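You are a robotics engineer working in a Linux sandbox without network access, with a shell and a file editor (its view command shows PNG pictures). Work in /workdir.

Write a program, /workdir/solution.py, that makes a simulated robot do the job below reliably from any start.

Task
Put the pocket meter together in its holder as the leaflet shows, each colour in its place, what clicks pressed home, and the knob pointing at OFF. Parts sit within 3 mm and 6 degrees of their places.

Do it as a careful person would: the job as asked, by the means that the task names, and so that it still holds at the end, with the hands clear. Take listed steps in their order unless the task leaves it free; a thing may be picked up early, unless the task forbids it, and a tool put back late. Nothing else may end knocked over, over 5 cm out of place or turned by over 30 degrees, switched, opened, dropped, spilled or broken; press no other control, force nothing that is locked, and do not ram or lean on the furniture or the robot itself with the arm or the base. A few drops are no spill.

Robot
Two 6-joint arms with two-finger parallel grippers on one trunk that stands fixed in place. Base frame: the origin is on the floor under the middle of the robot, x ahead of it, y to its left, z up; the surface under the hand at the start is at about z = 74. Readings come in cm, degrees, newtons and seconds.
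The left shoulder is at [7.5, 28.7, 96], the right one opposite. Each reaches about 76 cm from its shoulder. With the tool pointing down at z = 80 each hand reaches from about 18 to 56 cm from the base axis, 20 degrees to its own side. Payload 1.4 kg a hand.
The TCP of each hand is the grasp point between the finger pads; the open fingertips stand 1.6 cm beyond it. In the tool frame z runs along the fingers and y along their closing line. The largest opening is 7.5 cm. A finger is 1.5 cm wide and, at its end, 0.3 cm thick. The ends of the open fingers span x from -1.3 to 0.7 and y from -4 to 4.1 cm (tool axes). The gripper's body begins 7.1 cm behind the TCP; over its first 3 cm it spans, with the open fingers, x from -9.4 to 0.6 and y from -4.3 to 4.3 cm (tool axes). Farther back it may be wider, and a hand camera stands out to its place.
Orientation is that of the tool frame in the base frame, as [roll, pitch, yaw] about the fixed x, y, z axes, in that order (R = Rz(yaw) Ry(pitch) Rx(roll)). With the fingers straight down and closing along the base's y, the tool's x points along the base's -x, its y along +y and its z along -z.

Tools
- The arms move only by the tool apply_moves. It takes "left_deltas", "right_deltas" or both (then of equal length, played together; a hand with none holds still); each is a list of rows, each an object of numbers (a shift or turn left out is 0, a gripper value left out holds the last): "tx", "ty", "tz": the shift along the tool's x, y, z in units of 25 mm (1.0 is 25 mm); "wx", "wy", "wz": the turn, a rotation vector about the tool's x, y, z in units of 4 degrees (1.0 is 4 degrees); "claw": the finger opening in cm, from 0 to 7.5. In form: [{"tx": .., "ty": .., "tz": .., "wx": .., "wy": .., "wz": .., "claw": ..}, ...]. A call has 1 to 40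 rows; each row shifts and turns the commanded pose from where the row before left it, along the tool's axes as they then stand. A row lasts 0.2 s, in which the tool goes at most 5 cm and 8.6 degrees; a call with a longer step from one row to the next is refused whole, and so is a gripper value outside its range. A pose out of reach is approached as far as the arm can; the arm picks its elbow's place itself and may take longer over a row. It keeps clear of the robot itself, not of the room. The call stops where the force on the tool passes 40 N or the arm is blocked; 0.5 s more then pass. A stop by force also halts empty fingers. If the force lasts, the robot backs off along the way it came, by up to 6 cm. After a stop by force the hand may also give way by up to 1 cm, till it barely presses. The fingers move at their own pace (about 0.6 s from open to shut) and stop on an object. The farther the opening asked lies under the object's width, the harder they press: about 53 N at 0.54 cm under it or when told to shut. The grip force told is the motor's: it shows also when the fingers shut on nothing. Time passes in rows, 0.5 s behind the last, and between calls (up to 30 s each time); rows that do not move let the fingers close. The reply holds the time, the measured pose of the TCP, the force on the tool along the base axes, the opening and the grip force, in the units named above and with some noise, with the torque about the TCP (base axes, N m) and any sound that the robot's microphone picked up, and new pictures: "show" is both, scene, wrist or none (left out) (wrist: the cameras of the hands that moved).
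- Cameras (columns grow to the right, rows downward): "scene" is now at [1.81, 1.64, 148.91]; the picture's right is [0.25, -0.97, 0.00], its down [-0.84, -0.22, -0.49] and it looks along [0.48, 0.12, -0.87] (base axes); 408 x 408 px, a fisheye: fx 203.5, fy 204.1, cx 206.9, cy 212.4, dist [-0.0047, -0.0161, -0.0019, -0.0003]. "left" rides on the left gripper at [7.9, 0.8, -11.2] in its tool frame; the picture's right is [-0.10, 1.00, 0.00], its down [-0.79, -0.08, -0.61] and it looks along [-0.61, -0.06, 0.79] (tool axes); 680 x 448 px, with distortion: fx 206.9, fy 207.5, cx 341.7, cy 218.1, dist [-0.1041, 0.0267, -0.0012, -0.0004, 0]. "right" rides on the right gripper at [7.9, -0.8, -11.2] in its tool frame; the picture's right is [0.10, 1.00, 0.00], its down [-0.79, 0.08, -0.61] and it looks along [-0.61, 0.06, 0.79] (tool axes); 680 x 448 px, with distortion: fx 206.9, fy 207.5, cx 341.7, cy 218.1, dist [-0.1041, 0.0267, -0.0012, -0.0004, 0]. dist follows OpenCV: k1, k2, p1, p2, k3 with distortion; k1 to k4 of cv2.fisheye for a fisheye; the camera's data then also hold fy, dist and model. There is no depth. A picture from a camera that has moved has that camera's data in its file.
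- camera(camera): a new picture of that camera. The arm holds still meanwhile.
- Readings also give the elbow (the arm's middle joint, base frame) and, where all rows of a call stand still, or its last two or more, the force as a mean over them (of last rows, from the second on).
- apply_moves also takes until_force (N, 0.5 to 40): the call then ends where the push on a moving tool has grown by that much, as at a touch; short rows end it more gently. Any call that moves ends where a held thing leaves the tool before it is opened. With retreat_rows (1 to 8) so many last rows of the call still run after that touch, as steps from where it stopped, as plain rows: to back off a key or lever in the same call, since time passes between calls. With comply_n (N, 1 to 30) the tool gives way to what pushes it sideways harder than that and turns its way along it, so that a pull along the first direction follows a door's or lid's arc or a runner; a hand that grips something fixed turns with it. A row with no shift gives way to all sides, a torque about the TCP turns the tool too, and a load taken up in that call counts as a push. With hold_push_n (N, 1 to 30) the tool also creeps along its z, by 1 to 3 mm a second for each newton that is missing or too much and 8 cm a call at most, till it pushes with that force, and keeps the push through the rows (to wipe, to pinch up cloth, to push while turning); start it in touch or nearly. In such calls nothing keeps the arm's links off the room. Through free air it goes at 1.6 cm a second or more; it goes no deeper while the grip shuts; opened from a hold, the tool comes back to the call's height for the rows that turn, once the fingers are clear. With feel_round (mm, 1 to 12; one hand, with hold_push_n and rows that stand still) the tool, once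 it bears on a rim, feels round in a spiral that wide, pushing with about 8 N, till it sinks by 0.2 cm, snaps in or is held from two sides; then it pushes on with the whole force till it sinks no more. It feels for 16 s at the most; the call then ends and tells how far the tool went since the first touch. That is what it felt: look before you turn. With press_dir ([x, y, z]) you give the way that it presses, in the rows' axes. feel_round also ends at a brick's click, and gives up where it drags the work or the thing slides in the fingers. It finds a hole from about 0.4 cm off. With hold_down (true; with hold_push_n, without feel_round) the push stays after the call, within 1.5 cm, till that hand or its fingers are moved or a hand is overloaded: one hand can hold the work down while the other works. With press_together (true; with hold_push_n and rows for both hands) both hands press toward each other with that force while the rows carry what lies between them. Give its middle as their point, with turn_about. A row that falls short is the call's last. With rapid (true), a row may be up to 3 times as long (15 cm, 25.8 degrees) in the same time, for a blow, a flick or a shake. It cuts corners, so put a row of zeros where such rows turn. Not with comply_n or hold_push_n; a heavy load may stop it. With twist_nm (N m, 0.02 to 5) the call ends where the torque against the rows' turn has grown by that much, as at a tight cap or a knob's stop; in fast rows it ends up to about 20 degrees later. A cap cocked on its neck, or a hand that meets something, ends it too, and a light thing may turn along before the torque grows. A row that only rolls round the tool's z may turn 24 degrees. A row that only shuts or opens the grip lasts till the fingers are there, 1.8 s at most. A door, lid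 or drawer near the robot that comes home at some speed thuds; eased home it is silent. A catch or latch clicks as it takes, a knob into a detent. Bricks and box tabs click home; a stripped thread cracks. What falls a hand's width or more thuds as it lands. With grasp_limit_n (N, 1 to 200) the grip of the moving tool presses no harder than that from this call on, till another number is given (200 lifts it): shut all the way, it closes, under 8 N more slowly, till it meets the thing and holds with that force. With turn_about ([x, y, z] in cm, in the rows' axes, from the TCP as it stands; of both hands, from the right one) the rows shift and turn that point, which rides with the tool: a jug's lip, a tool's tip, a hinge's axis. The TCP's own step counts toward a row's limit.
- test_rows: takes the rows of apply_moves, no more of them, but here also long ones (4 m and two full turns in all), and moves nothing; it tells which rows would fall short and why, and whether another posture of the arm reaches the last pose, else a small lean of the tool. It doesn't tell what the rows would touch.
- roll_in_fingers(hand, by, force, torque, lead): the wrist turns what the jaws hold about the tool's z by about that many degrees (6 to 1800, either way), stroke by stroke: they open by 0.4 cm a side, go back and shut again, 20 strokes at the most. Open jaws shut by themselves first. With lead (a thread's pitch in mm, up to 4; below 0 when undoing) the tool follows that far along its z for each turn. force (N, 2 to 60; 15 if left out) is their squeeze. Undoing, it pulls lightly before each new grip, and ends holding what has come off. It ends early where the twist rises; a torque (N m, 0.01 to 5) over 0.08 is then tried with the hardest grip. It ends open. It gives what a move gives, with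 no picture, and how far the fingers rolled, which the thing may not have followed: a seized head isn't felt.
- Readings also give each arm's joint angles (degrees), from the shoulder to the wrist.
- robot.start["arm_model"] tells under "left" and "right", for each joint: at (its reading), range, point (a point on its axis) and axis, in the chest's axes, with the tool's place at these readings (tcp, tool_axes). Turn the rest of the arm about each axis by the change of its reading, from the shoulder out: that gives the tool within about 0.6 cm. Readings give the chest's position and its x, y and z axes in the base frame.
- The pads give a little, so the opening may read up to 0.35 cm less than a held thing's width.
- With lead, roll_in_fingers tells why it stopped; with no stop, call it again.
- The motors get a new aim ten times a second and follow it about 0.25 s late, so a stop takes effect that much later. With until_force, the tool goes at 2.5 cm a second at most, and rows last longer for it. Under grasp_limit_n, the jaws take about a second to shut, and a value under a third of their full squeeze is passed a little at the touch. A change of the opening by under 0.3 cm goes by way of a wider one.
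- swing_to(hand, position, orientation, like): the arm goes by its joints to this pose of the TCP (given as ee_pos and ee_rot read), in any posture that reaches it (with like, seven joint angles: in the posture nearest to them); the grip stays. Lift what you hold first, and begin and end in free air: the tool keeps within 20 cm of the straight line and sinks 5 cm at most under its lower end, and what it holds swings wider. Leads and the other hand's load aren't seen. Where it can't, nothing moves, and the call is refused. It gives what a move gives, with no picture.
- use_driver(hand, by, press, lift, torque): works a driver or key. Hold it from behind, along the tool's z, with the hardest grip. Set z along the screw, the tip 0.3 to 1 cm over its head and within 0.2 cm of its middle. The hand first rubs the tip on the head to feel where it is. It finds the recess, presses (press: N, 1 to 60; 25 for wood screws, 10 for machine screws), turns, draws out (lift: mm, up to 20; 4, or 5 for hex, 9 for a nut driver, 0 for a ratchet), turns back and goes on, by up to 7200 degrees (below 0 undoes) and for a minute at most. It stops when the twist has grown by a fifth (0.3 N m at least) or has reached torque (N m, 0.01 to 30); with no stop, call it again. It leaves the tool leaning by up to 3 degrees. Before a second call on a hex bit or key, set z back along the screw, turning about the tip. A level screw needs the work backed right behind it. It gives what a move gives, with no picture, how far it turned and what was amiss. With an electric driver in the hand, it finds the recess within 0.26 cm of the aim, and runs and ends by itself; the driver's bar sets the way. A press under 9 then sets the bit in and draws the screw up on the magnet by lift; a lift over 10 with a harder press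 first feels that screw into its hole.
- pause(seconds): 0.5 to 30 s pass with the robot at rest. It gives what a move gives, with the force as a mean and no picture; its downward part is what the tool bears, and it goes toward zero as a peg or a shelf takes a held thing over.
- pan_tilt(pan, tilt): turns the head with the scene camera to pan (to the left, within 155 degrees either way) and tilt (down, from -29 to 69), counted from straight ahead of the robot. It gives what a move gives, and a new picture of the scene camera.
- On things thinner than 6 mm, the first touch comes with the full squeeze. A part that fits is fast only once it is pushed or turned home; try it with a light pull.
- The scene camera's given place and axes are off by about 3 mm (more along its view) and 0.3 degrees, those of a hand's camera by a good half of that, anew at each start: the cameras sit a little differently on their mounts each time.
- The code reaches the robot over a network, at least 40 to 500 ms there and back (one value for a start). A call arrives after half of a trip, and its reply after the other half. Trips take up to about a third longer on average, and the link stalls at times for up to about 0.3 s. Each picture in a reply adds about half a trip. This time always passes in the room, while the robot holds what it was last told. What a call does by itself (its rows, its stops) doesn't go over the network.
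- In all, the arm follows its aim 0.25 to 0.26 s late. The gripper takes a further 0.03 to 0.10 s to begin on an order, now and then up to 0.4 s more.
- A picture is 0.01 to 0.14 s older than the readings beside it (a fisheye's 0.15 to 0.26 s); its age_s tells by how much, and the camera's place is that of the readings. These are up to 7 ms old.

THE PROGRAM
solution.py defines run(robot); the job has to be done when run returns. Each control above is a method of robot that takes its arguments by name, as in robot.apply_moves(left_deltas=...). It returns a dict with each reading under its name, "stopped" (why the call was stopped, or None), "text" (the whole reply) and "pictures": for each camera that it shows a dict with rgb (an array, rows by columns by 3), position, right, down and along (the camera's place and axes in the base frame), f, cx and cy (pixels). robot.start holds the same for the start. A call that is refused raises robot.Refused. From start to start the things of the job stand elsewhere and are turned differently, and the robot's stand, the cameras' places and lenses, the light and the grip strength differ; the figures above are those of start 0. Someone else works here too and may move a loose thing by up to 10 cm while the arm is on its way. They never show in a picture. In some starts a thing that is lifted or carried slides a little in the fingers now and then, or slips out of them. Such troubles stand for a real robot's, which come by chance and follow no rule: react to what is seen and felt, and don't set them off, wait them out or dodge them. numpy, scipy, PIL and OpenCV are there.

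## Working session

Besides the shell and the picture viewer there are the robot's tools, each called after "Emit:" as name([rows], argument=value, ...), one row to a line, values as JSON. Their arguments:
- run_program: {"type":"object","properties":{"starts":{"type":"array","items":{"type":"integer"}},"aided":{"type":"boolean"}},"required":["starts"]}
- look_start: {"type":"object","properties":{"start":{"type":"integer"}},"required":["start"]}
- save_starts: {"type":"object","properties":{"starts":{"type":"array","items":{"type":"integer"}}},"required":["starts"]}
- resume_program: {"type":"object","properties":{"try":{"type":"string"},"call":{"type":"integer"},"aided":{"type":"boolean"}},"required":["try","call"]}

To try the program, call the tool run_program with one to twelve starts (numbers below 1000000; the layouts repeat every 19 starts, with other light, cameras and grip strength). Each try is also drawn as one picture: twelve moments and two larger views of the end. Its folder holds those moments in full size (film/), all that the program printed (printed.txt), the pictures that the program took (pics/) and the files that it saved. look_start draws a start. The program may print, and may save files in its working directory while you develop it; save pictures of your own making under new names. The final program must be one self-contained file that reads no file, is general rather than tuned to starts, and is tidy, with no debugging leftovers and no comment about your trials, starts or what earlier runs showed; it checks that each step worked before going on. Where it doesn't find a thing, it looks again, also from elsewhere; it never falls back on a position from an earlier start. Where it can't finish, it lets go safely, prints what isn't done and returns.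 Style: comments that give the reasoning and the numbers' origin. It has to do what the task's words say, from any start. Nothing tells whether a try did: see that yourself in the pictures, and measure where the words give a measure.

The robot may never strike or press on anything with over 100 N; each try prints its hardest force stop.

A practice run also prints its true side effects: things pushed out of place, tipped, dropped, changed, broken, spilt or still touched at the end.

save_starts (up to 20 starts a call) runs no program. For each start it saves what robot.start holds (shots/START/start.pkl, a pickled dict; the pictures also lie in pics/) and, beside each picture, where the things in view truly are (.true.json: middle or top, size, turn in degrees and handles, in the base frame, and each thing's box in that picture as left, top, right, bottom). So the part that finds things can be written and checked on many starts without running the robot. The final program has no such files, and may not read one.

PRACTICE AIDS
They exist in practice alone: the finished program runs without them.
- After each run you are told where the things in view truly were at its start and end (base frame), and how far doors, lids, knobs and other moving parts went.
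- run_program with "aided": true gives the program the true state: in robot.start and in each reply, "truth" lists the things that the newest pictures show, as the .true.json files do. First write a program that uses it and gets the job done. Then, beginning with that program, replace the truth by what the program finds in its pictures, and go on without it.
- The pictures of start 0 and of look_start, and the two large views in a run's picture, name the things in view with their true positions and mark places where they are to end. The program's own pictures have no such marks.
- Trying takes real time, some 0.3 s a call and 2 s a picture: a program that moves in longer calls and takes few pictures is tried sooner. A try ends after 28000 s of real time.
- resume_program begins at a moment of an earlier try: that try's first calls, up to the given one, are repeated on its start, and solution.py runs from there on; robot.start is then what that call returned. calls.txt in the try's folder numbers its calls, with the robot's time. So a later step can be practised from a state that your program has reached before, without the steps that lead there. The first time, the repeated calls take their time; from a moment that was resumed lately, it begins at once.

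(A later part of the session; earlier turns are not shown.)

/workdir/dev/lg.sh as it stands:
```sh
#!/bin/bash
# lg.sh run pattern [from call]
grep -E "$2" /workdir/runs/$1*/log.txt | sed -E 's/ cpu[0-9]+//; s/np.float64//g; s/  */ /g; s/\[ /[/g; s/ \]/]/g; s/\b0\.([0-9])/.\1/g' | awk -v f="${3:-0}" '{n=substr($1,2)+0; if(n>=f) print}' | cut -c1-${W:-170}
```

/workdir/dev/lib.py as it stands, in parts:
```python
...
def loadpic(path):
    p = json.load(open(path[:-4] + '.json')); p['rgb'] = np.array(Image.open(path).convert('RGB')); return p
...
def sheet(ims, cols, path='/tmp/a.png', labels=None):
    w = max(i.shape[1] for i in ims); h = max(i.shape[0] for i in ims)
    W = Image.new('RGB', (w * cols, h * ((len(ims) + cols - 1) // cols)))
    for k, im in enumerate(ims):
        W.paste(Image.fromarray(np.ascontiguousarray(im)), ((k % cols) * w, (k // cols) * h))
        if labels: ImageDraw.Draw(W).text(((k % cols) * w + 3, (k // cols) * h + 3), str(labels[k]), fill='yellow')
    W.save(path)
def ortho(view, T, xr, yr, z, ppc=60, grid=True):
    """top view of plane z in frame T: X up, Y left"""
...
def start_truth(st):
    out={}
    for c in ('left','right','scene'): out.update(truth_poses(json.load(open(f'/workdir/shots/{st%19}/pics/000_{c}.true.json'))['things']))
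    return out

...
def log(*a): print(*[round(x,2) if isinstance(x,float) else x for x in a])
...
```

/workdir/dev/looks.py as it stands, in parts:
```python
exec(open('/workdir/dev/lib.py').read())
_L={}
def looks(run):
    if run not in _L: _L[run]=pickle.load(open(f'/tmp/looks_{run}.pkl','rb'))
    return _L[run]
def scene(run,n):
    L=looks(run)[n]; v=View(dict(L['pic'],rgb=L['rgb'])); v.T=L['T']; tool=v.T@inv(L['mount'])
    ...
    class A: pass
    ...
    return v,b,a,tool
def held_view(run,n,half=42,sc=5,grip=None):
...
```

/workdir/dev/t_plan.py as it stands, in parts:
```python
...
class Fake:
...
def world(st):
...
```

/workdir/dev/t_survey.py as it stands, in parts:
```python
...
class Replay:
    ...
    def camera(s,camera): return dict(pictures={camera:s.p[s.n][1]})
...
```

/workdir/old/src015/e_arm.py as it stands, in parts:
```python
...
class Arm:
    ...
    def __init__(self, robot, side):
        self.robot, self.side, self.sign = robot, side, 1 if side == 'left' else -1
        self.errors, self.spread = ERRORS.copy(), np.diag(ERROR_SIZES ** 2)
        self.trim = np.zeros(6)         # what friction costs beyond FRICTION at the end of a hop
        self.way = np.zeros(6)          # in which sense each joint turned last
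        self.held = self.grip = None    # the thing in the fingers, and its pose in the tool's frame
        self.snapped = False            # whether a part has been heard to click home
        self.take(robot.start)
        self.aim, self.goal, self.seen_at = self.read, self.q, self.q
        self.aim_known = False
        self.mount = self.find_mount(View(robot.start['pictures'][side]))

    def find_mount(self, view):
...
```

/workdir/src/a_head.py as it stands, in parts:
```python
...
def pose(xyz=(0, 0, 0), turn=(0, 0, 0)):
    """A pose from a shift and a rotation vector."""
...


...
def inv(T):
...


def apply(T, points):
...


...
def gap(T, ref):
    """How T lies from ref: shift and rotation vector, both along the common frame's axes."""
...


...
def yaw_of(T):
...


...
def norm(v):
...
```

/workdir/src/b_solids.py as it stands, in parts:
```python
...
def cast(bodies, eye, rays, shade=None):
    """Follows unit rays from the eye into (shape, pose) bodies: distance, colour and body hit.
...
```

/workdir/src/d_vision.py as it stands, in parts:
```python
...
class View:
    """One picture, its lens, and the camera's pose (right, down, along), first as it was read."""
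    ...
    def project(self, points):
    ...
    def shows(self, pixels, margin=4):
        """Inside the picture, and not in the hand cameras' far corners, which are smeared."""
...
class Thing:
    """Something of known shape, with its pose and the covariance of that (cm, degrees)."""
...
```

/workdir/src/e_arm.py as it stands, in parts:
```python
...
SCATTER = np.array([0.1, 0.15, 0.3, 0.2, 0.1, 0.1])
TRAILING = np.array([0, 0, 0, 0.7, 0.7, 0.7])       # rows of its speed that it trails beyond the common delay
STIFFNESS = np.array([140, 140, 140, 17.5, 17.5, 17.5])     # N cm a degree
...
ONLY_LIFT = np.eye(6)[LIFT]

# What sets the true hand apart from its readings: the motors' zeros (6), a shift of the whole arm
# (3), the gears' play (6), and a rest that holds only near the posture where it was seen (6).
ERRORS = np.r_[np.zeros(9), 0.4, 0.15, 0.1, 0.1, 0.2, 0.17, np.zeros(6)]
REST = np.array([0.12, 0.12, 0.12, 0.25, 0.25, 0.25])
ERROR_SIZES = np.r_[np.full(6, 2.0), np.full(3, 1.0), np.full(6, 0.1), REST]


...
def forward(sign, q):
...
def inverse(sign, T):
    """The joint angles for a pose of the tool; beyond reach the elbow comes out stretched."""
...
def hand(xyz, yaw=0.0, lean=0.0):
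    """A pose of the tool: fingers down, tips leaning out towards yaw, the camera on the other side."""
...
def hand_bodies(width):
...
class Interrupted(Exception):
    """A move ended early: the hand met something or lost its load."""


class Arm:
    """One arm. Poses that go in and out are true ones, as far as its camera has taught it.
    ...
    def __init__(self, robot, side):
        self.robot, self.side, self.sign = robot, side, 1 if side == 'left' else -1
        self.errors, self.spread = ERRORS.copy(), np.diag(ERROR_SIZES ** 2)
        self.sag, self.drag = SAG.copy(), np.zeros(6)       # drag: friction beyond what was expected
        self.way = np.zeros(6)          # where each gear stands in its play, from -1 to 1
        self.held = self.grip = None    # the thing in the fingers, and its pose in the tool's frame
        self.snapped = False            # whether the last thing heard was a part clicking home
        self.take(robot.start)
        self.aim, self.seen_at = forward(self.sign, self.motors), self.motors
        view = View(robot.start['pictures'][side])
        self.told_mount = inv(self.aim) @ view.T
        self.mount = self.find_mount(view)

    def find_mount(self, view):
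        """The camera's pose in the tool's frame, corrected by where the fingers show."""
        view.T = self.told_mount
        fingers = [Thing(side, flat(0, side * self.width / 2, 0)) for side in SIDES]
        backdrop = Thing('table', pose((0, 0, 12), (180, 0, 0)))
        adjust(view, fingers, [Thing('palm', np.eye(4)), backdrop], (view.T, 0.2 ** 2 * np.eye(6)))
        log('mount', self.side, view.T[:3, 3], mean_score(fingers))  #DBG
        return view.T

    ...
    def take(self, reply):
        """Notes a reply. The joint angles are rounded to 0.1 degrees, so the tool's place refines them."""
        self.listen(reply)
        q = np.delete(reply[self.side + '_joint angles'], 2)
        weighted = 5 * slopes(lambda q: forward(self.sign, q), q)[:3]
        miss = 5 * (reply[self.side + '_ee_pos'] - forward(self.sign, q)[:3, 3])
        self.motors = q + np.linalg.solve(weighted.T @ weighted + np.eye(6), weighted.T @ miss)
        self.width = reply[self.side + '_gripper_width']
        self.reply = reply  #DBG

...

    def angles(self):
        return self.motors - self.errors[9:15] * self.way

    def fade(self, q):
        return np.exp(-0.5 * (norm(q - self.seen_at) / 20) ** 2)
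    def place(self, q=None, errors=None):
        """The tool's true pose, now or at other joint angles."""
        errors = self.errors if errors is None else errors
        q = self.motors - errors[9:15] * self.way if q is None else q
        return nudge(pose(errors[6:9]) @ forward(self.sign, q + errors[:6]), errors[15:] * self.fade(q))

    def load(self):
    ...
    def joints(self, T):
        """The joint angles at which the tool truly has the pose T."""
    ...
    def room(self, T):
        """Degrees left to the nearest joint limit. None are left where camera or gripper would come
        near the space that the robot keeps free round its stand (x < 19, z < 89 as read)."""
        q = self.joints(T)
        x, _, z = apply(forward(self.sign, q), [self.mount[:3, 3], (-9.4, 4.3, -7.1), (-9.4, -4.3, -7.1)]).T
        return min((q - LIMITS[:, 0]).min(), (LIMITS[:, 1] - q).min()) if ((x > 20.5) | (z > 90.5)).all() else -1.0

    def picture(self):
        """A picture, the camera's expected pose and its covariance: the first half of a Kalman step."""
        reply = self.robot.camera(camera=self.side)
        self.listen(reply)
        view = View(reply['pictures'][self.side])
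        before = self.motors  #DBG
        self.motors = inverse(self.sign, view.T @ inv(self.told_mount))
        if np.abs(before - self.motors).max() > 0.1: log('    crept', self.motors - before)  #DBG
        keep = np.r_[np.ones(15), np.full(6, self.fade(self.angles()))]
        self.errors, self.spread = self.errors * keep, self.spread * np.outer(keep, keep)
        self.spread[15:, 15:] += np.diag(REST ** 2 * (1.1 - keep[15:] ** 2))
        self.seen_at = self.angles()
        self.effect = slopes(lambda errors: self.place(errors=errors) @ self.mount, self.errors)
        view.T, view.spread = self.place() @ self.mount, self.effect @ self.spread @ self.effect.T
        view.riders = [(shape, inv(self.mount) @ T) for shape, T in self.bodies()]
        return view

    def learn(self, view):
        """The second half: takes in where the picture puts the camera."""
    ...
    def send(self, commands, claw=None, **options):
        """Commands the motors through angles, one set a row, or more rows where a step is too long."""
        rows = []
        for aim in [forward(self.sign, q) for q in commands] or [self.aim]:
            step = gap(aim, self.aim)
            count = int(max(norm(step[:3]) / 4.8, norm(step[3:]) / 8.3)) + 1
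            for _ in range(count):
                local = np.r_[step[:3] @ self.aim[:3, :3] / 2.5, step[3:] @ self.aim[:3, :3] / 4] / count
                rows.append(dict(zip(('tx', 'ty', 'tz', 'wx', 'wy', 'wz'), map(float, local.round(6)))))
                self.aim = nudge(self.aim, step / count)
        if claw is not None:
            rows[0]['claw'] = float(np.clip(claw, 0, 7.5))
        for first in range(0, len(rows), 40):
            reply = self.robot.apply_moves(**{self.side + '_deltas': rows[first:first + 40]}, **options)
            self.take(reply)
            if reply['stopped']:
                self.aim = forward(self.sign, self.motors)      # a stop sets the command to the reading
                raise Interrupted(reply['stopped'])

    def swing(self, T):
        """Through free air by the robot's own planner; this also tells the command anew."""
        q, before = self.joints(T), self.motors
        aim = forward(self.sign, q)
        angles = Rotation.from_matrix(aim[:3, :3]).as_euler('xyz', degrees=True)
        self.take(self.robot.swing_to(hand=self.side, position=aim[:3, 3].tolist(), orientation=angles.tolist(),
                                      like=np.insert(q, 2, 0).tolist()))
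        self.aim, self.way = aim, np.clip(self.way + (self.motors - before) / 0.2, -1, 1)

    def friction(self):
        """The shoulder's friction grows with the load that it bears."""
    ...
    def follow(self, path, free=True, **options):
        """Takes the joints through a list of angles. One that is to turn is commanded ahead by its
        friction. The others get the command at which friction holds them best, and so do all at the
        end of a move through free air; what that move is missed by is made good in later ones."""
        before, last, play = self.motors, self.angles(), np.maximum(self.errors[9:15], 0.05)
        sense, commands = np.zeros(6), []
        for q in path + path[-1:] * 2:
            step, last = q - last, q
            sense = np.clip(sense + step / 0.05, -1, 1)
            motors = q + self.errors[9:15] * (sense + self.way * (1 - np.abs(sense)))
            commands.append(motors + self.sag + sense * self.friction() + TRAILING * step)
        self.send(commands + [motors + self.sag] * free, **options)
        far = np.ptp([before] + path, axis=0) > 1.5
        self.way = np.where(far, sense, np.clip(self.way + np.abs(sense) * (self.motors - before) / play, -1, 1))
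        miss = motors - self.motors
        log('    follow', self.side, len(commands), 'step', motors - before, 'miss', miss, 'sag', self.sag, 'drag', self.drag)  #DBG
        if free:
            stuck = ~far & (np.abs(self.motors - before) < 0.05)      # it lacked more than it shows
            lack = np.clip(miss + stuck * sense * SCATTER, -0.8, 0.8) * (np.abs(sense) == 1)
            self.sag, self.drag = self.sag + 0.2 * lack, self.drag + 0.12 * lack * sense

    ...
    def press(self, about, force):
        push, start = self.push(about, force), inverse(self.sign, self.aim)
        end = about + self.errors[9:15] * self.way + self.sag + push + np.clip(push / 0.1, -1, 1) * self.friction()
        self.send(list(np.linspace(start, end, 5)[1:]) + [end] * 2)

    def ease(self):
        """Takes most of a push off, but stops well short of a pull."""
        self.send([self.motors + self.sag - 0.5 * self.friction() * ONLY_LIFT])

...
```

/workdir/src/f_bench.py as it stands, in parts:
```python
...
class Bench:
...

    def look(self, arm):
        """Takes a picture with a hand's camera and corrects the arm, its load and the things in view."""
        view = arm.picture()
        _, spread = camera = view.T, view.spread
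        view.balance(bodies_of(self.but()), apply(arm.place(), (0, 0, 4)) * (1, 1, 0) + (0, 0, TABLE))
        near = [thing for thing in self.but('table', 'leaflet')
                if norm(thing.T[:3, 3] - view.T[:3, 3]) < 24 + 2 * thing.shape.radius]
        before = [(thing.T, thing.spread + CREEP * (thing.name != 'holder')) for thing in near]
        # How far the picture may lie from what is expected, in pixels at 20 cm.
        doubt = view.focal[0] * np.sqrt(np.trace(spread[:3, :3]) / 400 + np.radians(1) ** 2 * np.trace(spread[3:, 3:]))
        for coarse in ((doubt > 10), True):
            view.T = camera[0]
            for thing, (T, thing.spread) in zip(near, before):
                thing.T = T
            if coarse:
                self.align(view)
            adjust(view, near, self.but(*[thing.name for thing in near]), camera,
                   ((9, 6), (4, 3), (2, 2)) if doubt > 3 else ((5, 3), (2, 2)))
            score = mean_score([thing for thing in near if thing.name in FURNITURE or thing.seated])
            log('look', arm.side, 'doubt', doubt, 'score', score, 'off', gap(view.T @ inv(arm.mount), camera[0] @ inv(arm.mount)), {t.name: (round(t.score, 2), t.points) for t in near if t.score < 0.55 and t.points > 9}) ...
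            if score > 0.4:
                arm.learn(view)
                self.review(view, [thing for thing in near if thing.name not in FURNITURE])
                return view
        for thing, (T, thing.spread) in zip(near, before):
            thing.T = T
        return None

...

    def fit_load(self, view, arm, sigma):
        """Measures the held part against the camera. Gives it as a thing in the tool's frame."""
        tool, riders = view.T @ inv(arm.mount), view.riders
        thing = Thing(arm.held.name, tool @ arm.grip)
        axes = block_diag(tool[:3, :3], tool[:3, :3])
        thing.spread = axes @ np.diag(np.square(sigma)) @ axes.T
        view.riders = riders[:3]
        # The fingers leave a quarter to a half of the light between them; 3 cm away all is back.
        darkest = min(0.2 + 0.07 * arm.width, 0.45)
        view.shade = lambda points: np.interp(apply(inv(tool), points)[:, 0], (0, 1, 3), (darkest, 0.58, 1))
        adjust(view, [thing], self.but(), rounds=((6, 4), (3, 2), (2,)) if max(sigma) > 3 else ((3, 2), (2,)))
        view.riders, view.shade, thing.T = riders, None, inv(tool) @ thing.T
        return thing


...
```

```bash
cd /workdir; export OMP_NUM_THREADS=1 OPENBLAS_NUM_THREADS=1; cat > /tmp/an5.py <<'E'
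src=open('/workdir/dev/t_plan.py').read().split("if __name__")[0]; exec(src)
E0=[]
for run in ('017_start20','017_start24','017_start33','015_start21','015_start25','015_start26'):
    L=pickle.load(open(f'/tmp/looks_{run}.pkl','rb'))
    for s in ('left','right'):
        e=[v['errors'] for v in L.values() if v['side']==s][-1]; E0.append(e); 
        sg=1 if s=='left' else -1; q=inverse(sg,hand((27,-8,77),0,-10))
        print(run,s,e[:9].round(1),'true-read',gap(pose(e[6:9])@forward(sg,q+e[:6]),forward(sg,q)).round(1))
arms=[Arm(Fake(0),s) for s in('left','right')]
for st in (2,4,12,14,16,18):
    b=world(st); print(st,'mat',b['mat'].T[:2,3],yaw_of(b['mat'].T),'holder',b['holder'].T[:2,3],yaw_of(b['holder'].T),[ (b[n].T[:3,3].round(1),round(yaw_of(b[n].T))) for n in ('white fuse','orange fuse')])
E
python /tmp/an5.py
```

```text
017_start20 left [ 0.2  0.   0.7  0.2  0.9 -1.2  0.5  0.2  0.1] true-read [ 0.3  0.8 -0.1  1.1 -0.1 -1.4]
017_start20 right [-0.   0.2 -0.3 -0.4  1.  -1.6 -0.4  0.4 -0. ] true-read [ 0.   0.2 -0.1 -0.2 -1.   1.7]
017_start24 left [ 0.1 -0.3  0.5  0.2  1.2  1.7 -0.2  0.6 -0.1] true-read [-0.1  0.8 -0.2  1.3 -0.8  1.5]
017_start24 right [ 0.7 -0.2  0.6 -0.2  1.9 -3.4 -0.2  0.7  0.1] true-read [-0.3  0.1 -0.1 -1.  -0.9  4.3]
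017_start33 left [-0.2  0.2 -0.   0.3 -1.  -5.8  0.3  0.3 -0. ] true-read [ 0.1  0.8 -0.  -1.3  1.1 -5.4]
017_start33 right [-0.6  0.4 -0.3  0.2 -0.8  1.  -0.3  0.   0.1] true-read [-0.1  0.1  0.   0.3  0.7 -1.7]Traceback (most recent call last):
  File "/tmp/an5.py", line 6, in <module>
    e=[v['errors'] for v in L.values() if v['side']==s][-1]; E0.append(e);
                                          ~^^^^^^^^
KeyError: 'side'
```

```bash
cd /workdir; export OMP_NUM_THREADS=1 OPENBLAS_NUM_THREADS=1; sed -i "s/,'015_start21','015_start25','015_start26'//" /tmp/an5.py; python /tmp/an5.py | tail -6
```

```text
leaflet [25.1  2.9  3. ] 0.58 2 mat [37.6 -9.7] -2.0 holder [38.5  8. ] 0.0 [(array([29.5, -7.5, 75.6]), -2), (array([29.6, -3.5, 75.6]), -2)]
leaflet [29.  4.  0.] 0.0 4 mat [33.6 -5.4] 0.0 holder [38.5 13. ] 0.0 [(array([25.4, -3.3, 75.6]), 0), (array([25.4,  0.7, 75.6]), 0)]
leaflet [29.  4.  0.] 0.0 12 mat [38.2 -7.6] 7.0 holder [38.5  8. ] 0.0 [(array([29.8, -6.6, 75.6]), 7), (array([29.3, -2.7, 75.6]), 7)]
leaflet [29.  4.  0.] 0.0 14 mat [34.  -8.2] 3.0000000000000004 holder [43.5  8. ] 0.0 [(array([25.7, -6.6, 75.6]), 3), (array([25.6, -2.6, 75.6]), 3)]
leaflet [29.  4.  0.] 0.0 16 mat [36.3 -7.9] 5.0 holder [38.5  8. ] 0.0 [(array([28. , -6.7, 75.6]), 5), (array([27.6, -2.7, 75.6]), 5)]
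leaflet [ 27.5   6.7 -11.5] 0.63 18 mat [37.1 -8.3] -10.0 holder [43.5  8. ] 0.0 [(array([29.4, -4.9, 75.6]), -10), (array([30.1, -0.9, 75.6]), -10)]
```

```bash
cd /workdir; for s in 20 24 33; do echo == $s; grep -h -E 'PLAN|SLID' runs/017_start$s*/log.txt | awk '/PLAN/{p=$5" "$6} /SLID/{print p, $0}' | sed 's/cpu[0-9]*//; s/  */ /g' | cut -c1-170; done; W=150 dev/lg.sh 017_start33 'load|grip' 29 | head -9;  W=150 dev/lg.sh 017_start20 'load|grip' 36 | head -13; W=150 dev/lg.sh 017_start24 'load|grip' 45 | head -5
```

```text
== 20
battery True [47 120s ] load 0.23 [ 0. -0. 0. -0.04 -0.01 -0.01] 0.63 [-0.01 0.01 0.26 0.3 -1.64 0.87] SLID
white button [203 422s ] load 0.47 [-0.02 -0. -0. -0.01 0.04 0.02] 0.76 [ 0.01 0. -0.19 -0.01 0.09 0.11] SLID
red collar [483 994s ] load 0.59 [-0.07 -0. -0.01 -0. 0.1 0.01] 0.75 [-0.17 -0. 0.05 -0.01 0.1 0.11] SLID
== 24
== 33
battery True [41 98s ] load 0.4 [ 0.02 -0. 0. -0.02 0.06 0.01] 0.67 [-0.01 -0. 0.17 -0.01 -2.19 0.53] SLID
white fuse [143 286s ] load 0.58 [0. 0. 0. 0. 0. 0.09] 0.75 [ 0.15 0. -0.29 0. -0.65 1.5 ] SLID
[38 86s] grip slip [.03 -0. .07 0. .13 0.] fit [.02 0. .01 .08 .24 .18] dz [0. .05 -.01 -.22 .12 -.26]
[41 98s] load .4 [.02 -0. 0. -.02 .06 .01] .67 [-.01 -0. .17 -.01 -2.19 .53] SLID
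[43 102s] load .61 [-0. -0. 0. -.02 .15 -.19] .62 [-.03 -.01 .05 .02 .2 -.35] 
[45 105s] load .63 [0. -0. 0. -0. .1 -.11] .61 [-.02 -0. .04 .07 .14 -.08] 
[47 108s] load .6 [0. -0. -0. .02 -.05 -.08] .61 [.03 -.01 -.07 -.13 -.32 -.34] 
[52 115s] load .59 [-0. -0. -0. -.01 -0. -.07] .59 [.05 -.01 -.12 -.16 -.32 -.18] 
[57 123s] load .6 [0. 0. 0. .02 -.05 .05] .61 [.02 -0. -.04 -0. -.29 .19] 
[73 161s] grip slip [-.06 0. .07 -0. -.13 0.] fit [0. -.02 -.04 .1 -.39 .06] dz [.02 -.02 0. -.32 -.31 -.05]
[76 167s] load .77 [0. 0. -0. .04 -.06 .06] .76 [.01 0. -.02 .14 .02 .07] 
[44 110s] grip slip [-.1 -0. .09 -0. .03 0.] fit [.01 .01 .01 .03 .56 .24] dz [0. -.03 -.02 .03 .65 -.13]
[47 120s] load .23 [0. -0. 0. -.04 -.01 -.01] .63 [-.01 .01 .26 .3 -1.64 .87] SLID
[49 123s] load .64 [-.01 -.01 -0. -.05 -.04 -.53] .68 [-.01 -.01 -.01 -.14 -.3 -.76] 
[51 126s] load .65 [-0. -0. 0. -.03 -.07 -.25] .67 [-.03 -0. .03 -.01 -.41 -.17] 
[53 130s] load .63 [-0. -0. -0. -.02 -.03 -.08] .64 [.03 -.01 -.05 -.13 .09 -.15] 
[55 132s] load .64 [-0. -0. -0. -.02 -.03 .02] .65 [-.03 0. .03 .02 -.34 .25] 
[60 141s] load .65 [0. -0. -0. -.01 -.01 -.02] .66 [-.01 0. .02 .03 -.11 .12] 
[66 156s] load .36 [-.03 0. -0. .02 .23 .23] .42 [-.07 .01 -.12 .25 -.77 -1.1] 
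[71 165s] load .39 [-.02 0. -0. .03 .13 .08] .45 [-.04 .01 -.1 .22 -1.09 -.94] 
[74 169s] load .4 [-.01 0. -0. .01 .09 -.03] .44 [-.02 .01 -.11 .19 -1.11 -1.35] 
[79 178s] load .41 [-.01 0. -0. .01 .07 -.07] .45 [-.03 .01 -.09 .27 -1.32 -1.08] 
[81 181s] load .4 [-0. -0. -0. -0. .03 -.04] .42 [-.04 -0. -.06 .09 -1.43 -.3] 
[98 224s] grip slip [-.08 -0. .05 -0. -.14 0.] fit [-.13 -0. .02 0. -.72 .6] dz [-.08 -.1 .01 -.47 -.32 -.81]
[62 141s] grip slip [-.04 0. -.04 0. .08 -0.] fit [.05 0. 0. 0. -1.66 -.07] dz [.05 .06 .06 .73 -1.49 .09]
[65 152s] load .8 [.06 0. .01 .04 .23 -.31] .86 [.06 0. .06 .08 1.29 -.41] 
[67 155s] load .81 [.01 0. .01 -0. .24 -.21] .8 [-.02 0. .07 -.02 .68 -.38] 
[69 158s] load .81 [-0. 0. 0. .02 .19 -.17] .82 [-.03 0. .07 -.04 .86 -.13] 
[85 192s] grip slip [-.02 -0. -.01 -0. -.07 0.] fit [.02 0. .05 .05 -.21 .02] dz [-.01 -.04 .01 -.21 -.17 -.09]
```

```bash
cd /workdir; grep -h furniture runs/01[4-7]*/log.txt | grep -v holder | cut -c1-110 | grep leaflet; cat dev/t_survey.py | head -30; python - <<'E'
import pickle
print([tuple(pickle.load(open(f'/workdir/shots/{s}/start.pkl','rb'))['head pan, tilt']) for s in range(19)])
E
```

```text
[3 5s cpu3] furniture leaflet 0.3 0.91 [78.75 13.65 74.  ] -9.67
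[3 6s cpu4] furniture leaflet 0.32 0.91 [72.19 -1.81 74.  ] 11.15
[3 5s cpu4] furniture leaflet 0.38 0.71 [63.3  10.68 74.  ] 2.54
[3 5s cpu4] furniture leaflet 0.28 0.71 [77.32 25.46 74.  ] -14.01
[3 5s cpu4] furniture leaflet 0.3 0.84 [69.06  9.72 74.  ] -5.13
[3 6s cpu4] furniture leaflet 0.29 0.9 [76.83  0.55 74.  ] -20.96
[3 5s cpu4] furniture leaflet 0.37 0.74 [68.2   7.82 74.  ] 10.63
[3 6s cpu2] furniture leaflet 0.33 0.94 [72.14 -1.69 74.  ] 10.9
[3 5s cpu2] furniture leaflet 0.27 0.71 [77.41 25.45 74.  ] -14.06
[3 5s cpu2] furniture leaflet 0.37 0.74 [68.2   7.88 74.  ] 11.0
exec(open('/workdir/dev/lib.py').read())
import time
class Replay:
    def __init__(s, run):
        s.c=calls(run); s.p=pictures(run); d=glob.glob(f'/workdir/runs/{run}*')[0]
        s.start=dict(s.c[0][3],pictures={c:loadpic(f'{d}/pics/000_{c}.png') for c in ('left','right','scene')})
    def camera(s,camera): return dict(pictures={camera:s.p[s.n][1]})
def go(run):
    st=int(run.split('start')[1]); tr=start_truth(st); rb=Replay(run); arms={s:Arm(rb,s) for s in ('left','right')}
    b=Bench(); v=View(rb.p[3][1]); v.balance(bodies_of(b.but()),np.array([40,20,74.])); t0=time.time()
    b.things['holder']=h=b.find_furniture(v,'holder',np.array([45,8]),22); h.spread=1e-6*np.eye(6); b['table'].T=h.T
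    for n,off,re in (('mat',(-3,-17,0),12),('tray',(-3,17,0),12),('leaflet',(29,4,0),16)): b.things[n]=b.find_furniture(v,n,apply(h.T,off),re)
    print('furn',time.time()-t0,gap(h.T,tr['holder']))
    views=[]
    for n,name,kw,r in rb.c[4:]:
        if name!='camera':
            for a in arms.values(): q=a.q; a.take(r); a.way=np.clip(a.way+(a.q-q)/.3,-1,1)
            continue
        if n==rb.c[-1][0]: break
        rb.n=n; a=arms[kw['camera']]; t0=time.time(); v=b.look(a); t1=time.time()
        if v is None: print('LOOK FAILED'); continue
        on,names=('mat',ON_MAT) if a.side=='right' else ('tray',ON_TRAY)
        for k in names:
            if b.trust(k)<1.2: b.find(v,k,apply(b[on].T,(0,0,.8)),14 if on=='mat' else 8)
        print('  time',round(t1-t0,2),round(time.time()-t1,2))
    D=h.T@inv(tr['holder']); out=[]
    for k in ON_MAT+ON_TRAY:
        if k not in b.things: out.append(f'{k} MISSING'); continue
        if k not in tr: continue
        g=gap(inv(D)@b[k].T,tr[k]); g[5]=wrap(g[5],1e-3 if k in ROUND else 180 if k in TWO_WAY else 360)
[(14.4, 60.4), (18.0, 59.8), (3.2, 47.2), (-3.1, 68.8), (13.4, 68.8), (27.0, 60.5), (16.3, 40.1), (-0.4, 60.8), (-17.7, 61.7), (45.0, 68.8), (-22.6, 68.8), (-32.8, 68.8), (-17.6, 50.3), (43.2, 68.8), (-9.0, 59.2), (14.8, 68.8), (-12.0, 60.0), (-23.3, 68.8), (-17.3, 68.8)]
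```

```bash
cd /workdir; python - <<'E'
import json,collections
C=collections.Counter()
for s in range(19):
    n=set()
    for c in ('left','right','scene'):
        j=json.load(open(f'shots/{s}/pics/000_{c}.true.json')); n|={t['name'] for t in j['things']}
    C.update(n)
print(C); print(list(j), j['things'][0])
E
ls; ls start0 start0/pics; ls looks 2>/dev/null | head
```

```text
Counter({'parts board': 19, 'meter front shell': 19, 'switch rotor': 19, 'block battery': 19, 'display block': 19, 'folded grey t-shirt': 19, 'range knob': 19, 'black socket collar': 19, 'meter board': 19, 'meter back shell': 19, 'white fuse': 19, 'orange fuse': 18, 'red socket collar': 18, 'white button': 18, 'black button': 16, 'remote control': 3})
['time_s', 'things'] {'name': 'meter board', 'centre': [40.3, 20.5, 77.1], 'size': [4.9, 15.3, 2.6], 'yaw': -108.0, 'tilt': 0, 'foot_top_z': [75.8, 78.4], 'box': [120, 188, 136, 223]}
__pycache__
dev
old
pics
runs
shots
solution.py
src
start0
start0:
pics

start0/pics:
000_left.json
000_left.png
000_right.json
000_right.png
000_scene.json
000_scene.png
```

```bash
cd /workdir; export OMP_NUM_THREADS=1; cat > /tmp/an6.py <<'E'
src=open('/workdir/dev/t_plan.py').read().split("if __name__")[0]; exec(src)
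ims=[];lab=[]
for st in range(19):
    t=start_truth(st); row=[]
    for n,z in (('board',0.16),('front shell',1.8)):
        best=None
        for c in ('left','right'):
            v=View(loadpic(f'/workdir/shots/{st}/pics/000_{c}.png')); px=v.project(t[n][:3,3]); d=norm(t[n][:3,3]-v.T[:3,3])+100*(not v.shows(px[None],30)[0])
            if best is None or d<best[0]: best=(d,v)
        row.append(ortho(best[1],t[n],(-10,10),(-4.5,4.5),z,ppc=10,grid=False))
    ims.append(np.hstack(row)); lab.append(st)
sheet(ims,7,labels=lab)
E
python /tmp/an6.py
```

```text
(no output)
```

View /tmp/a.png

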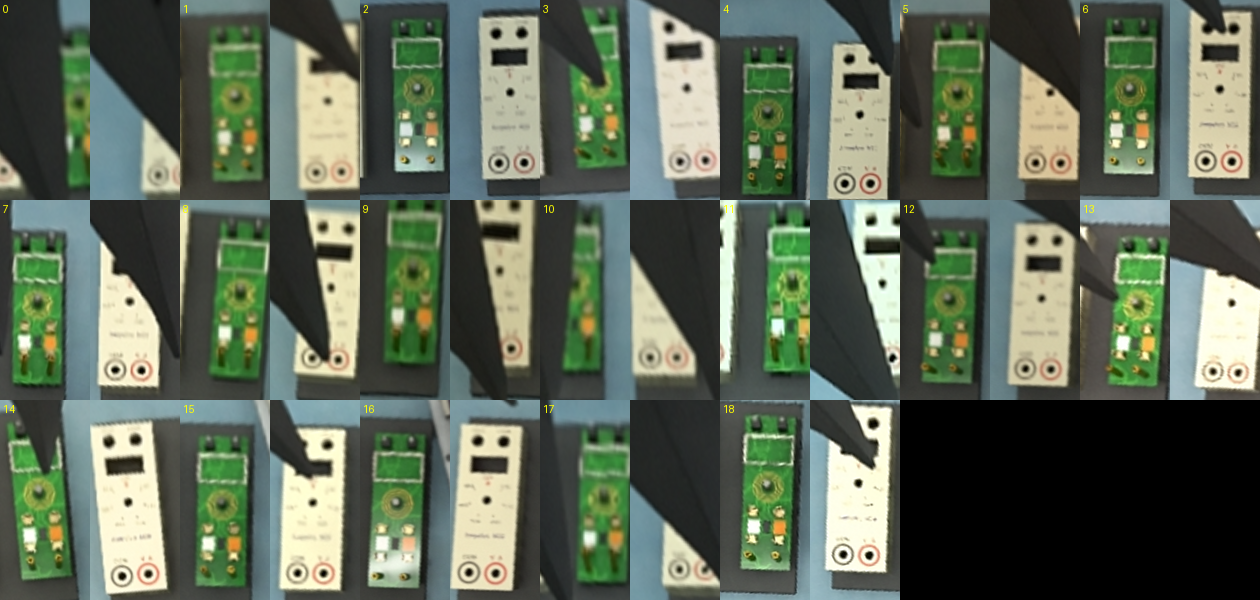

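```bash
cd /workdir; export OMP_NUM_THREADS=1; cat > /tmp/an7.py <<'E'
exec(open('/workdir/dev/lib.py').read())
ims=[];lab=[]
for run in ('017_start20','017_start24','017_start33'):
    L=pickle.load(open(f'/tmp/looks_{run}.pkl','rb')); best=None
    for n,l in L.items():
        v=View(dict(l['pic'],rgb=l['rgb'])); v.T=l['T']; T=l['things']['leaflet'][0]
        F=T@pose((-4.15,0,13.3),(0,-72.7,0))
        pts=apply(F,[(x,y,0) for x in np.linspace(-13,13,7) for y in np.linspace(-20,20,9)]); px=v.project(pts)
        ok=v.shows(px)&(apply(inv(v.T),pts)[:,2]>1); r=(pts-v.T[:3,3]); r/=np.linalg.norm(r,axis=1)[:,None]
        ok&=cast([(s,v.T@inv(l['mount'])@t) for s,t in hand_bodies(l['width'])],v.T[:3,3],r)[2]<0
        m=ok.mean()/norm(F[:3,3]-v.T[:3,3])
        if best is None or m>best[0]: best=(m,v,F,n)
    ims.append(ortho(best[1],best[2],(-15,15),(-22,22),0,ppc=12,grid=False)); lab.append(run+' '+str(best[3]))
sheet(ims,3,labels=lab)
E
python /tmp/an7.py; ls runs | tr '\n' ' '
```

```text
002_start7 003_start7 004_start3 005_start7 006_start6 007_start3 007_start6 008_start22 008_start3 008_start41 008_start60 008_start79 009_start79 010_start100 010_start101 010_start95 010_start96 010_start97 010_start98 010_start99 011_start95 012_start100 012_start101 012_start102 012_start103 012_start104 012_start96 012_start97 012_start98 012_start99 013_start114 013_start95 014_start19 015_start20 015_start21 015_start24 015_start25 015_start26 015_start33 016_start22 016_start3 017_start20 017_start24 017_start33 
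```

View /tmp/a.png

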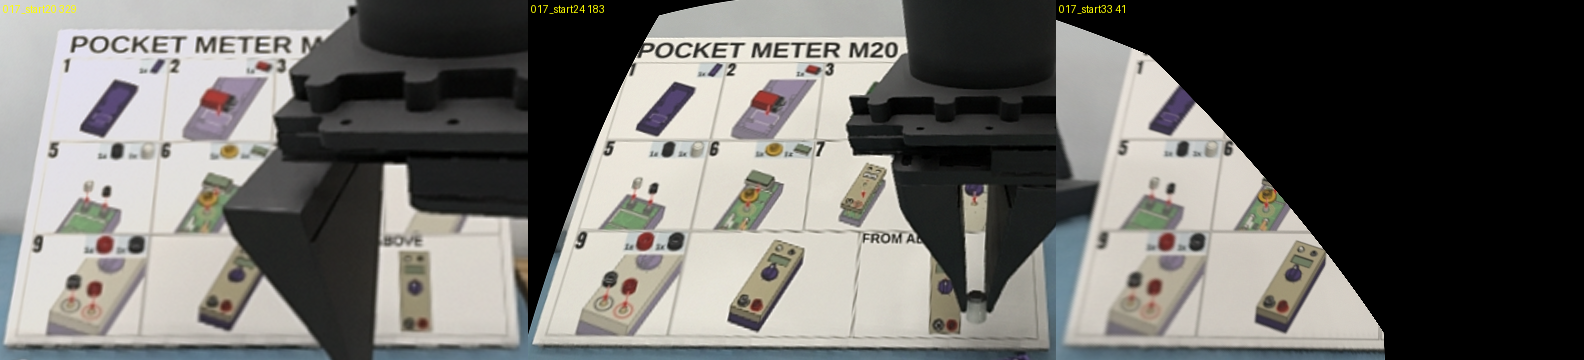

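```bash
cd /workdir; python - <<'E'
import re
p='src/e_arm.py'; s=open(p).read()
def rep(a,b,cnt=1):
    global s
    assert s.count(a)>=1,a
    s=s.replace(a,b) if cnt==0 else s.replace(a,b,cnt)
rep('''TRAILING = np''','''PLAY = np.array([0.35, 0, 0, 0, 0, 0])      # of the gears, either way; the arm's weight takes up the others'
TRAILING = np''')
rep('''# What sets the true hand apart from its readings: the motors' zeros (6), a shift of the whole arm
# (3), the gears' play (6), and a rest that holds only near the posture where it was seen (6).
ERRORS = np.r_[np.zeros(9), 0.4, 0.15, 0.1, 0.1, 0.2, 0.17, np.zeros(6)]
REST = np.array([0.12, 0.12, 0.12, 0.25, 0.25, 0.25])
ERROR_SIZES = np.r_[np.full(6, 2.0), np.full(3, 1.0), np.full(6, 0.1), REST]
''','''# What sets the true hand apart from its readings: the motors' zeros (6), a shift of the whole arm
# (3), and a rest that holds only near the posture where it was seen (6).
REST = np.array([0.15, 0.15, 0.15, 0.3, 0.3, 0.3])
ERROR_SIZES = np.r_[np.full(6, 2.0), np.full(3, 1.0), REST]
''')
rep('''    """A move ended early: the hand met something or lost its load."""
''','''    """A move did not go as commanded."""


class Dropped(Interrupted):
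    """The load has left the fingers."""
''')
rep('''self.errors, self.spread = ERRORS.copy(), np.diag(ERROR_SIZES ** 2)''','''self.errors, self.spread = np.zeros(15), np.diag(ERROR_SIZES ** 2)''')
rep('''        self.way = np.zeros(6)          # where each gear stands in its play, from -1 to 1
''','''        self.angles = np.zeros(6)
''')
rep('''self.aim, self.seen_at = forward(self.sign, self.motors), self.motors''','''self.aim, self.seen_at = forward(self.sign, self.motors), self.angles''')
rep('''        self.told_mount = inv(self.aim) @ view.T
        self.mount = self.find_mount(view)
''','''        self.mount = self.find_mount(view)
''')
rep('''        view = View(robot.start['pictures'][side])
        self.mount = self.find_mount(view)
''','''        self.mount = self.find_mount(View(robot.start['pictures'][side]))
''')
rep('''        view.T = self.told_mount
''','''        view.T = inv(self.aim) @ view.T
''')
rep('''        self.width = reply[''','''        self.angles = np.clip(self.angles, self.motors - PLAY, self.motors + PLAY)
        self.width = reply[''')
rep('''    def angles(self):
        return self.motors - self.errors[9:15] * self.way

''','')
rep('''        q = self.motors - errors[9:15] * self.way if q is None else q
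''','''        q = self.angles if q is None else q
''')
rep('errors[15:]','errors[9:]',0)
rep('''        before = self.motors  #DBG
        self.motors = inverse(self.sign, view.T @ inv(self.told_mount))
        if np.abs(before - self.motors).max() > 0.1: log('    crept', self.motors - before)  #DBG
''','')
rep('np.r_[np.ones(15), np.full','np.r_[np.ones(9), np.full')
rep('self.spread[15:, 15:] += np.diag(REST ** 2 * (1.1 - keep[15:] ** 2))','self.spread[9:, 9:] += np.diag(REST ** 2 * (1.1 - keep[9:] ** 2))')
rep('self.angles()','self.angles',0)
rep('''                raise Interrupted(reply['stopped'])
''','''                raise (Dropped if 'left the tool' in reply['stopped'] else Interrupted)(reply['stopped'])
            if any('out of reach' in key for key in reply):
                raise Interrupted('out of reach')
''')
rep('''        q, before = self.joints(T), self.motors
''','''        q = self.joints(T)
''')
rep('''        self.aim, self.way = aim, np.clip(self.way + (self.motors - before) / 0.2, -1, 1)
''','''        self.aim = aim
''')
a=s.index("        before, last, play = "); b=s.index("        log('    follow'")
s=s[:a]+'''        before, sense, commands = self.angles, np.zeros(6), []
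        for last, q in zip([before] + path + path[-1:], path + path[-1:] * 2):
            sense = np.clip(sense + (q - last) / 0.05, -1, 1)
            commands.append(q + self.sag + sense * (self.friction() + PLAY) + TRAILING * (q - last))
        self.send(commands + [q + self.sag] * free, **options)
        miss = q - self.angles
'''+s[b:]
rep("'step', motors - before","'step', q - before")
rep('''            stuck = ~far & (np.abs(self.motors - before) < 0.05)      # it lacked more than it shows
''','''            stuck = (np.ptp([before] + path, axis=0) < 1.5) & (np.abs(self.angles - before) < 0.05)     # it lacked more than it shows
''')
rep("end = about + self.errors[9:15] * self.way + self.sag","end = about + self.sag")
rep('''        """Takes most of a push off, but stops well short of a pull."""
        self.send([self.motors + self.sag - 0.5 * self.friction() * ONLY_LIFT])''','''        """Takes a push off but for what friction holds, some 4 N: the least pull would undo a click."""
        self.send([self.angles + self.sag])''')
open(p,'w').write(s)

p='src/f_bench.py'; s=open(p).read()
rep('''    def look(self, arm):
        """Takes a picture with a hand's camera and corrects the arm, its load and the things in view."""
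        view = arm.picture()
        _, spread = camera = view.T, view.spread
''','''    def look(self, arm, pushing=False):
        """Takes a picture with a hand's camera and corrects the arm and the things in view. A push
        bends the arm by some millimetres, which it had better not learn."""
        view = arm.picture()
        _, spread = camera = view.T, view.spread + pushing * np.diag(np.square(2 * REST))
''')
rep('''                arm.learn(view)
''','''                if not pushing:
                    arm.learn(view)
''')
rep('''    def fit_load(self, view, arm, sigma):
        """Measures the held part against the camera. Gives it as a thing in the tool's frame."""
        tool, riders = view.T @ inv(arm.mount), view.riders
        thing = Thing(arm.held.name, tool @ arm.grip)
''','''    def fit_load(self, view, arm, sigma, shift=(0, 0, 0)):
        """Measures the held part against the camera. Gives it as a thing in the tool's frame."""
        tool, riders = view.T @ inv(arm.mount), view.riders
        thing = Thing(arm.held.name, tool @ pose(shift) @ arm.grip)
''')
open(p,'w').write(s)
E
sed -i 's/^LEANS = .*/LEANS = (-24, -18, -12, -6, 0, 8, 16, 24, 30, 36)/' src/g_plan.py
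sed -i 's/a.mount=L\[.mount.\];/a.mount=L["mount"]; a.width=L["width"];/' dev/looks.py
export OMP_NUM_THREADS=1; cat > /tmp/an8.py <<'E'
exec(open('/workdir/dev/looks.py').read())
ims=[]
for n in (60,66,74,81):
    v,b,a,tool=scene('017_start20',n); best=None
    for sh in ((0,0,0),(0,0,.3),(0,0,-.3),(.3,0,0),(-.3,0,0)):
        t=b.fit_load(v,a,(0.2,0.02,0.4,0.5,6,3),sh); print(n,sh,round(t.score,2),gap(t.T,a.grip).round(2))
        if best is None or t.score>best.score: best=t
    ims.append(held_view('017_start20',n,60,3,best.T))
sheet(ims,4)
E
python /tmp/an8.py
```

```text
60 (0, 0, 0) 0.66 [ 0.01 -0.   -0.02  0.    0.03  0.04]
60 (0, 0, 0.3) 0.66 [-0.01  0.    0.02  0.04 -0.11  0.1 ]
60 (0, 0, -0.3) 0.67 [ 0.03 -0.   -0.04 -0.07  0.22 -0.06]
60 (0.3, 0, 0) 0.67 [ 0.06 -0.   -0.07 -0.09  0.43 -0.08]
60 (-0.3, 0, 0) 0.68 [-0.02  0.    0.03  0.01 -0.26  0.14]
66 (0, 0, 0) 0.43 [-0.07  0.01 -0.13  0.27 -0.78 -1.23]
66 (0, 0, 0.3) 0.45 [-0.1   0.01 -0.06  0.37 -0.54 -1.08]
66 (0, 0, -0.3) 0.44 [-0.06  0.01 -0.14  0.22 -0.81 -1.12]
66 (0.3, 0, 0) 0.45 [-0.01  0.01 -0.16  0.23  0.77 -1.19]
66 (-0.3, 0, 0) 0.43 [-0.16  0.01 -0.    0.33 -1.36 -1.23]
74 (0, 0, 0) 0.43 [-0.03  0.01 -0.1   0.19 -1.22 -1.23]
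74 (0, 0, 0.3) 0.43 [-0.05  0.01 -0.07  0.27 -1.13 -1.63]
74 (0, 0, -0.3) 0.43 [-0.04  0.01 -0.09  0.2  -1.26 -1.1 ]
74 (0.3, 0, 0) 0.43 [ 0.02  0.01 -0.16  0.18 -0.6  -1.68]
74 (-0.3, 0, 0) 0.46 [-0.17  0.01  0.08  0.28 -2.01 -1.25]
81 (0, 0, 0) 0.43 [-0.04  0.   -0.07  0.16 -1.36 -0.65]
81 (0, 0, 0.3) 0.44 [-0.08  0.   -0.01  0.16 -1.44 -0.87]
81 (0, 0, -0.3) 0.45 [-0.    0.   -0.11  0.1  -1.28 -1.04]
81 (0.3, 0, 0) 0.44 [ 0.02 -0.   -0.13  0.06 -0.87 -1.08]
81 (-0.3, 0, 0) 0.44 [-0.12  0.    0.04  0.17 -2.11 -0.5 ]
```

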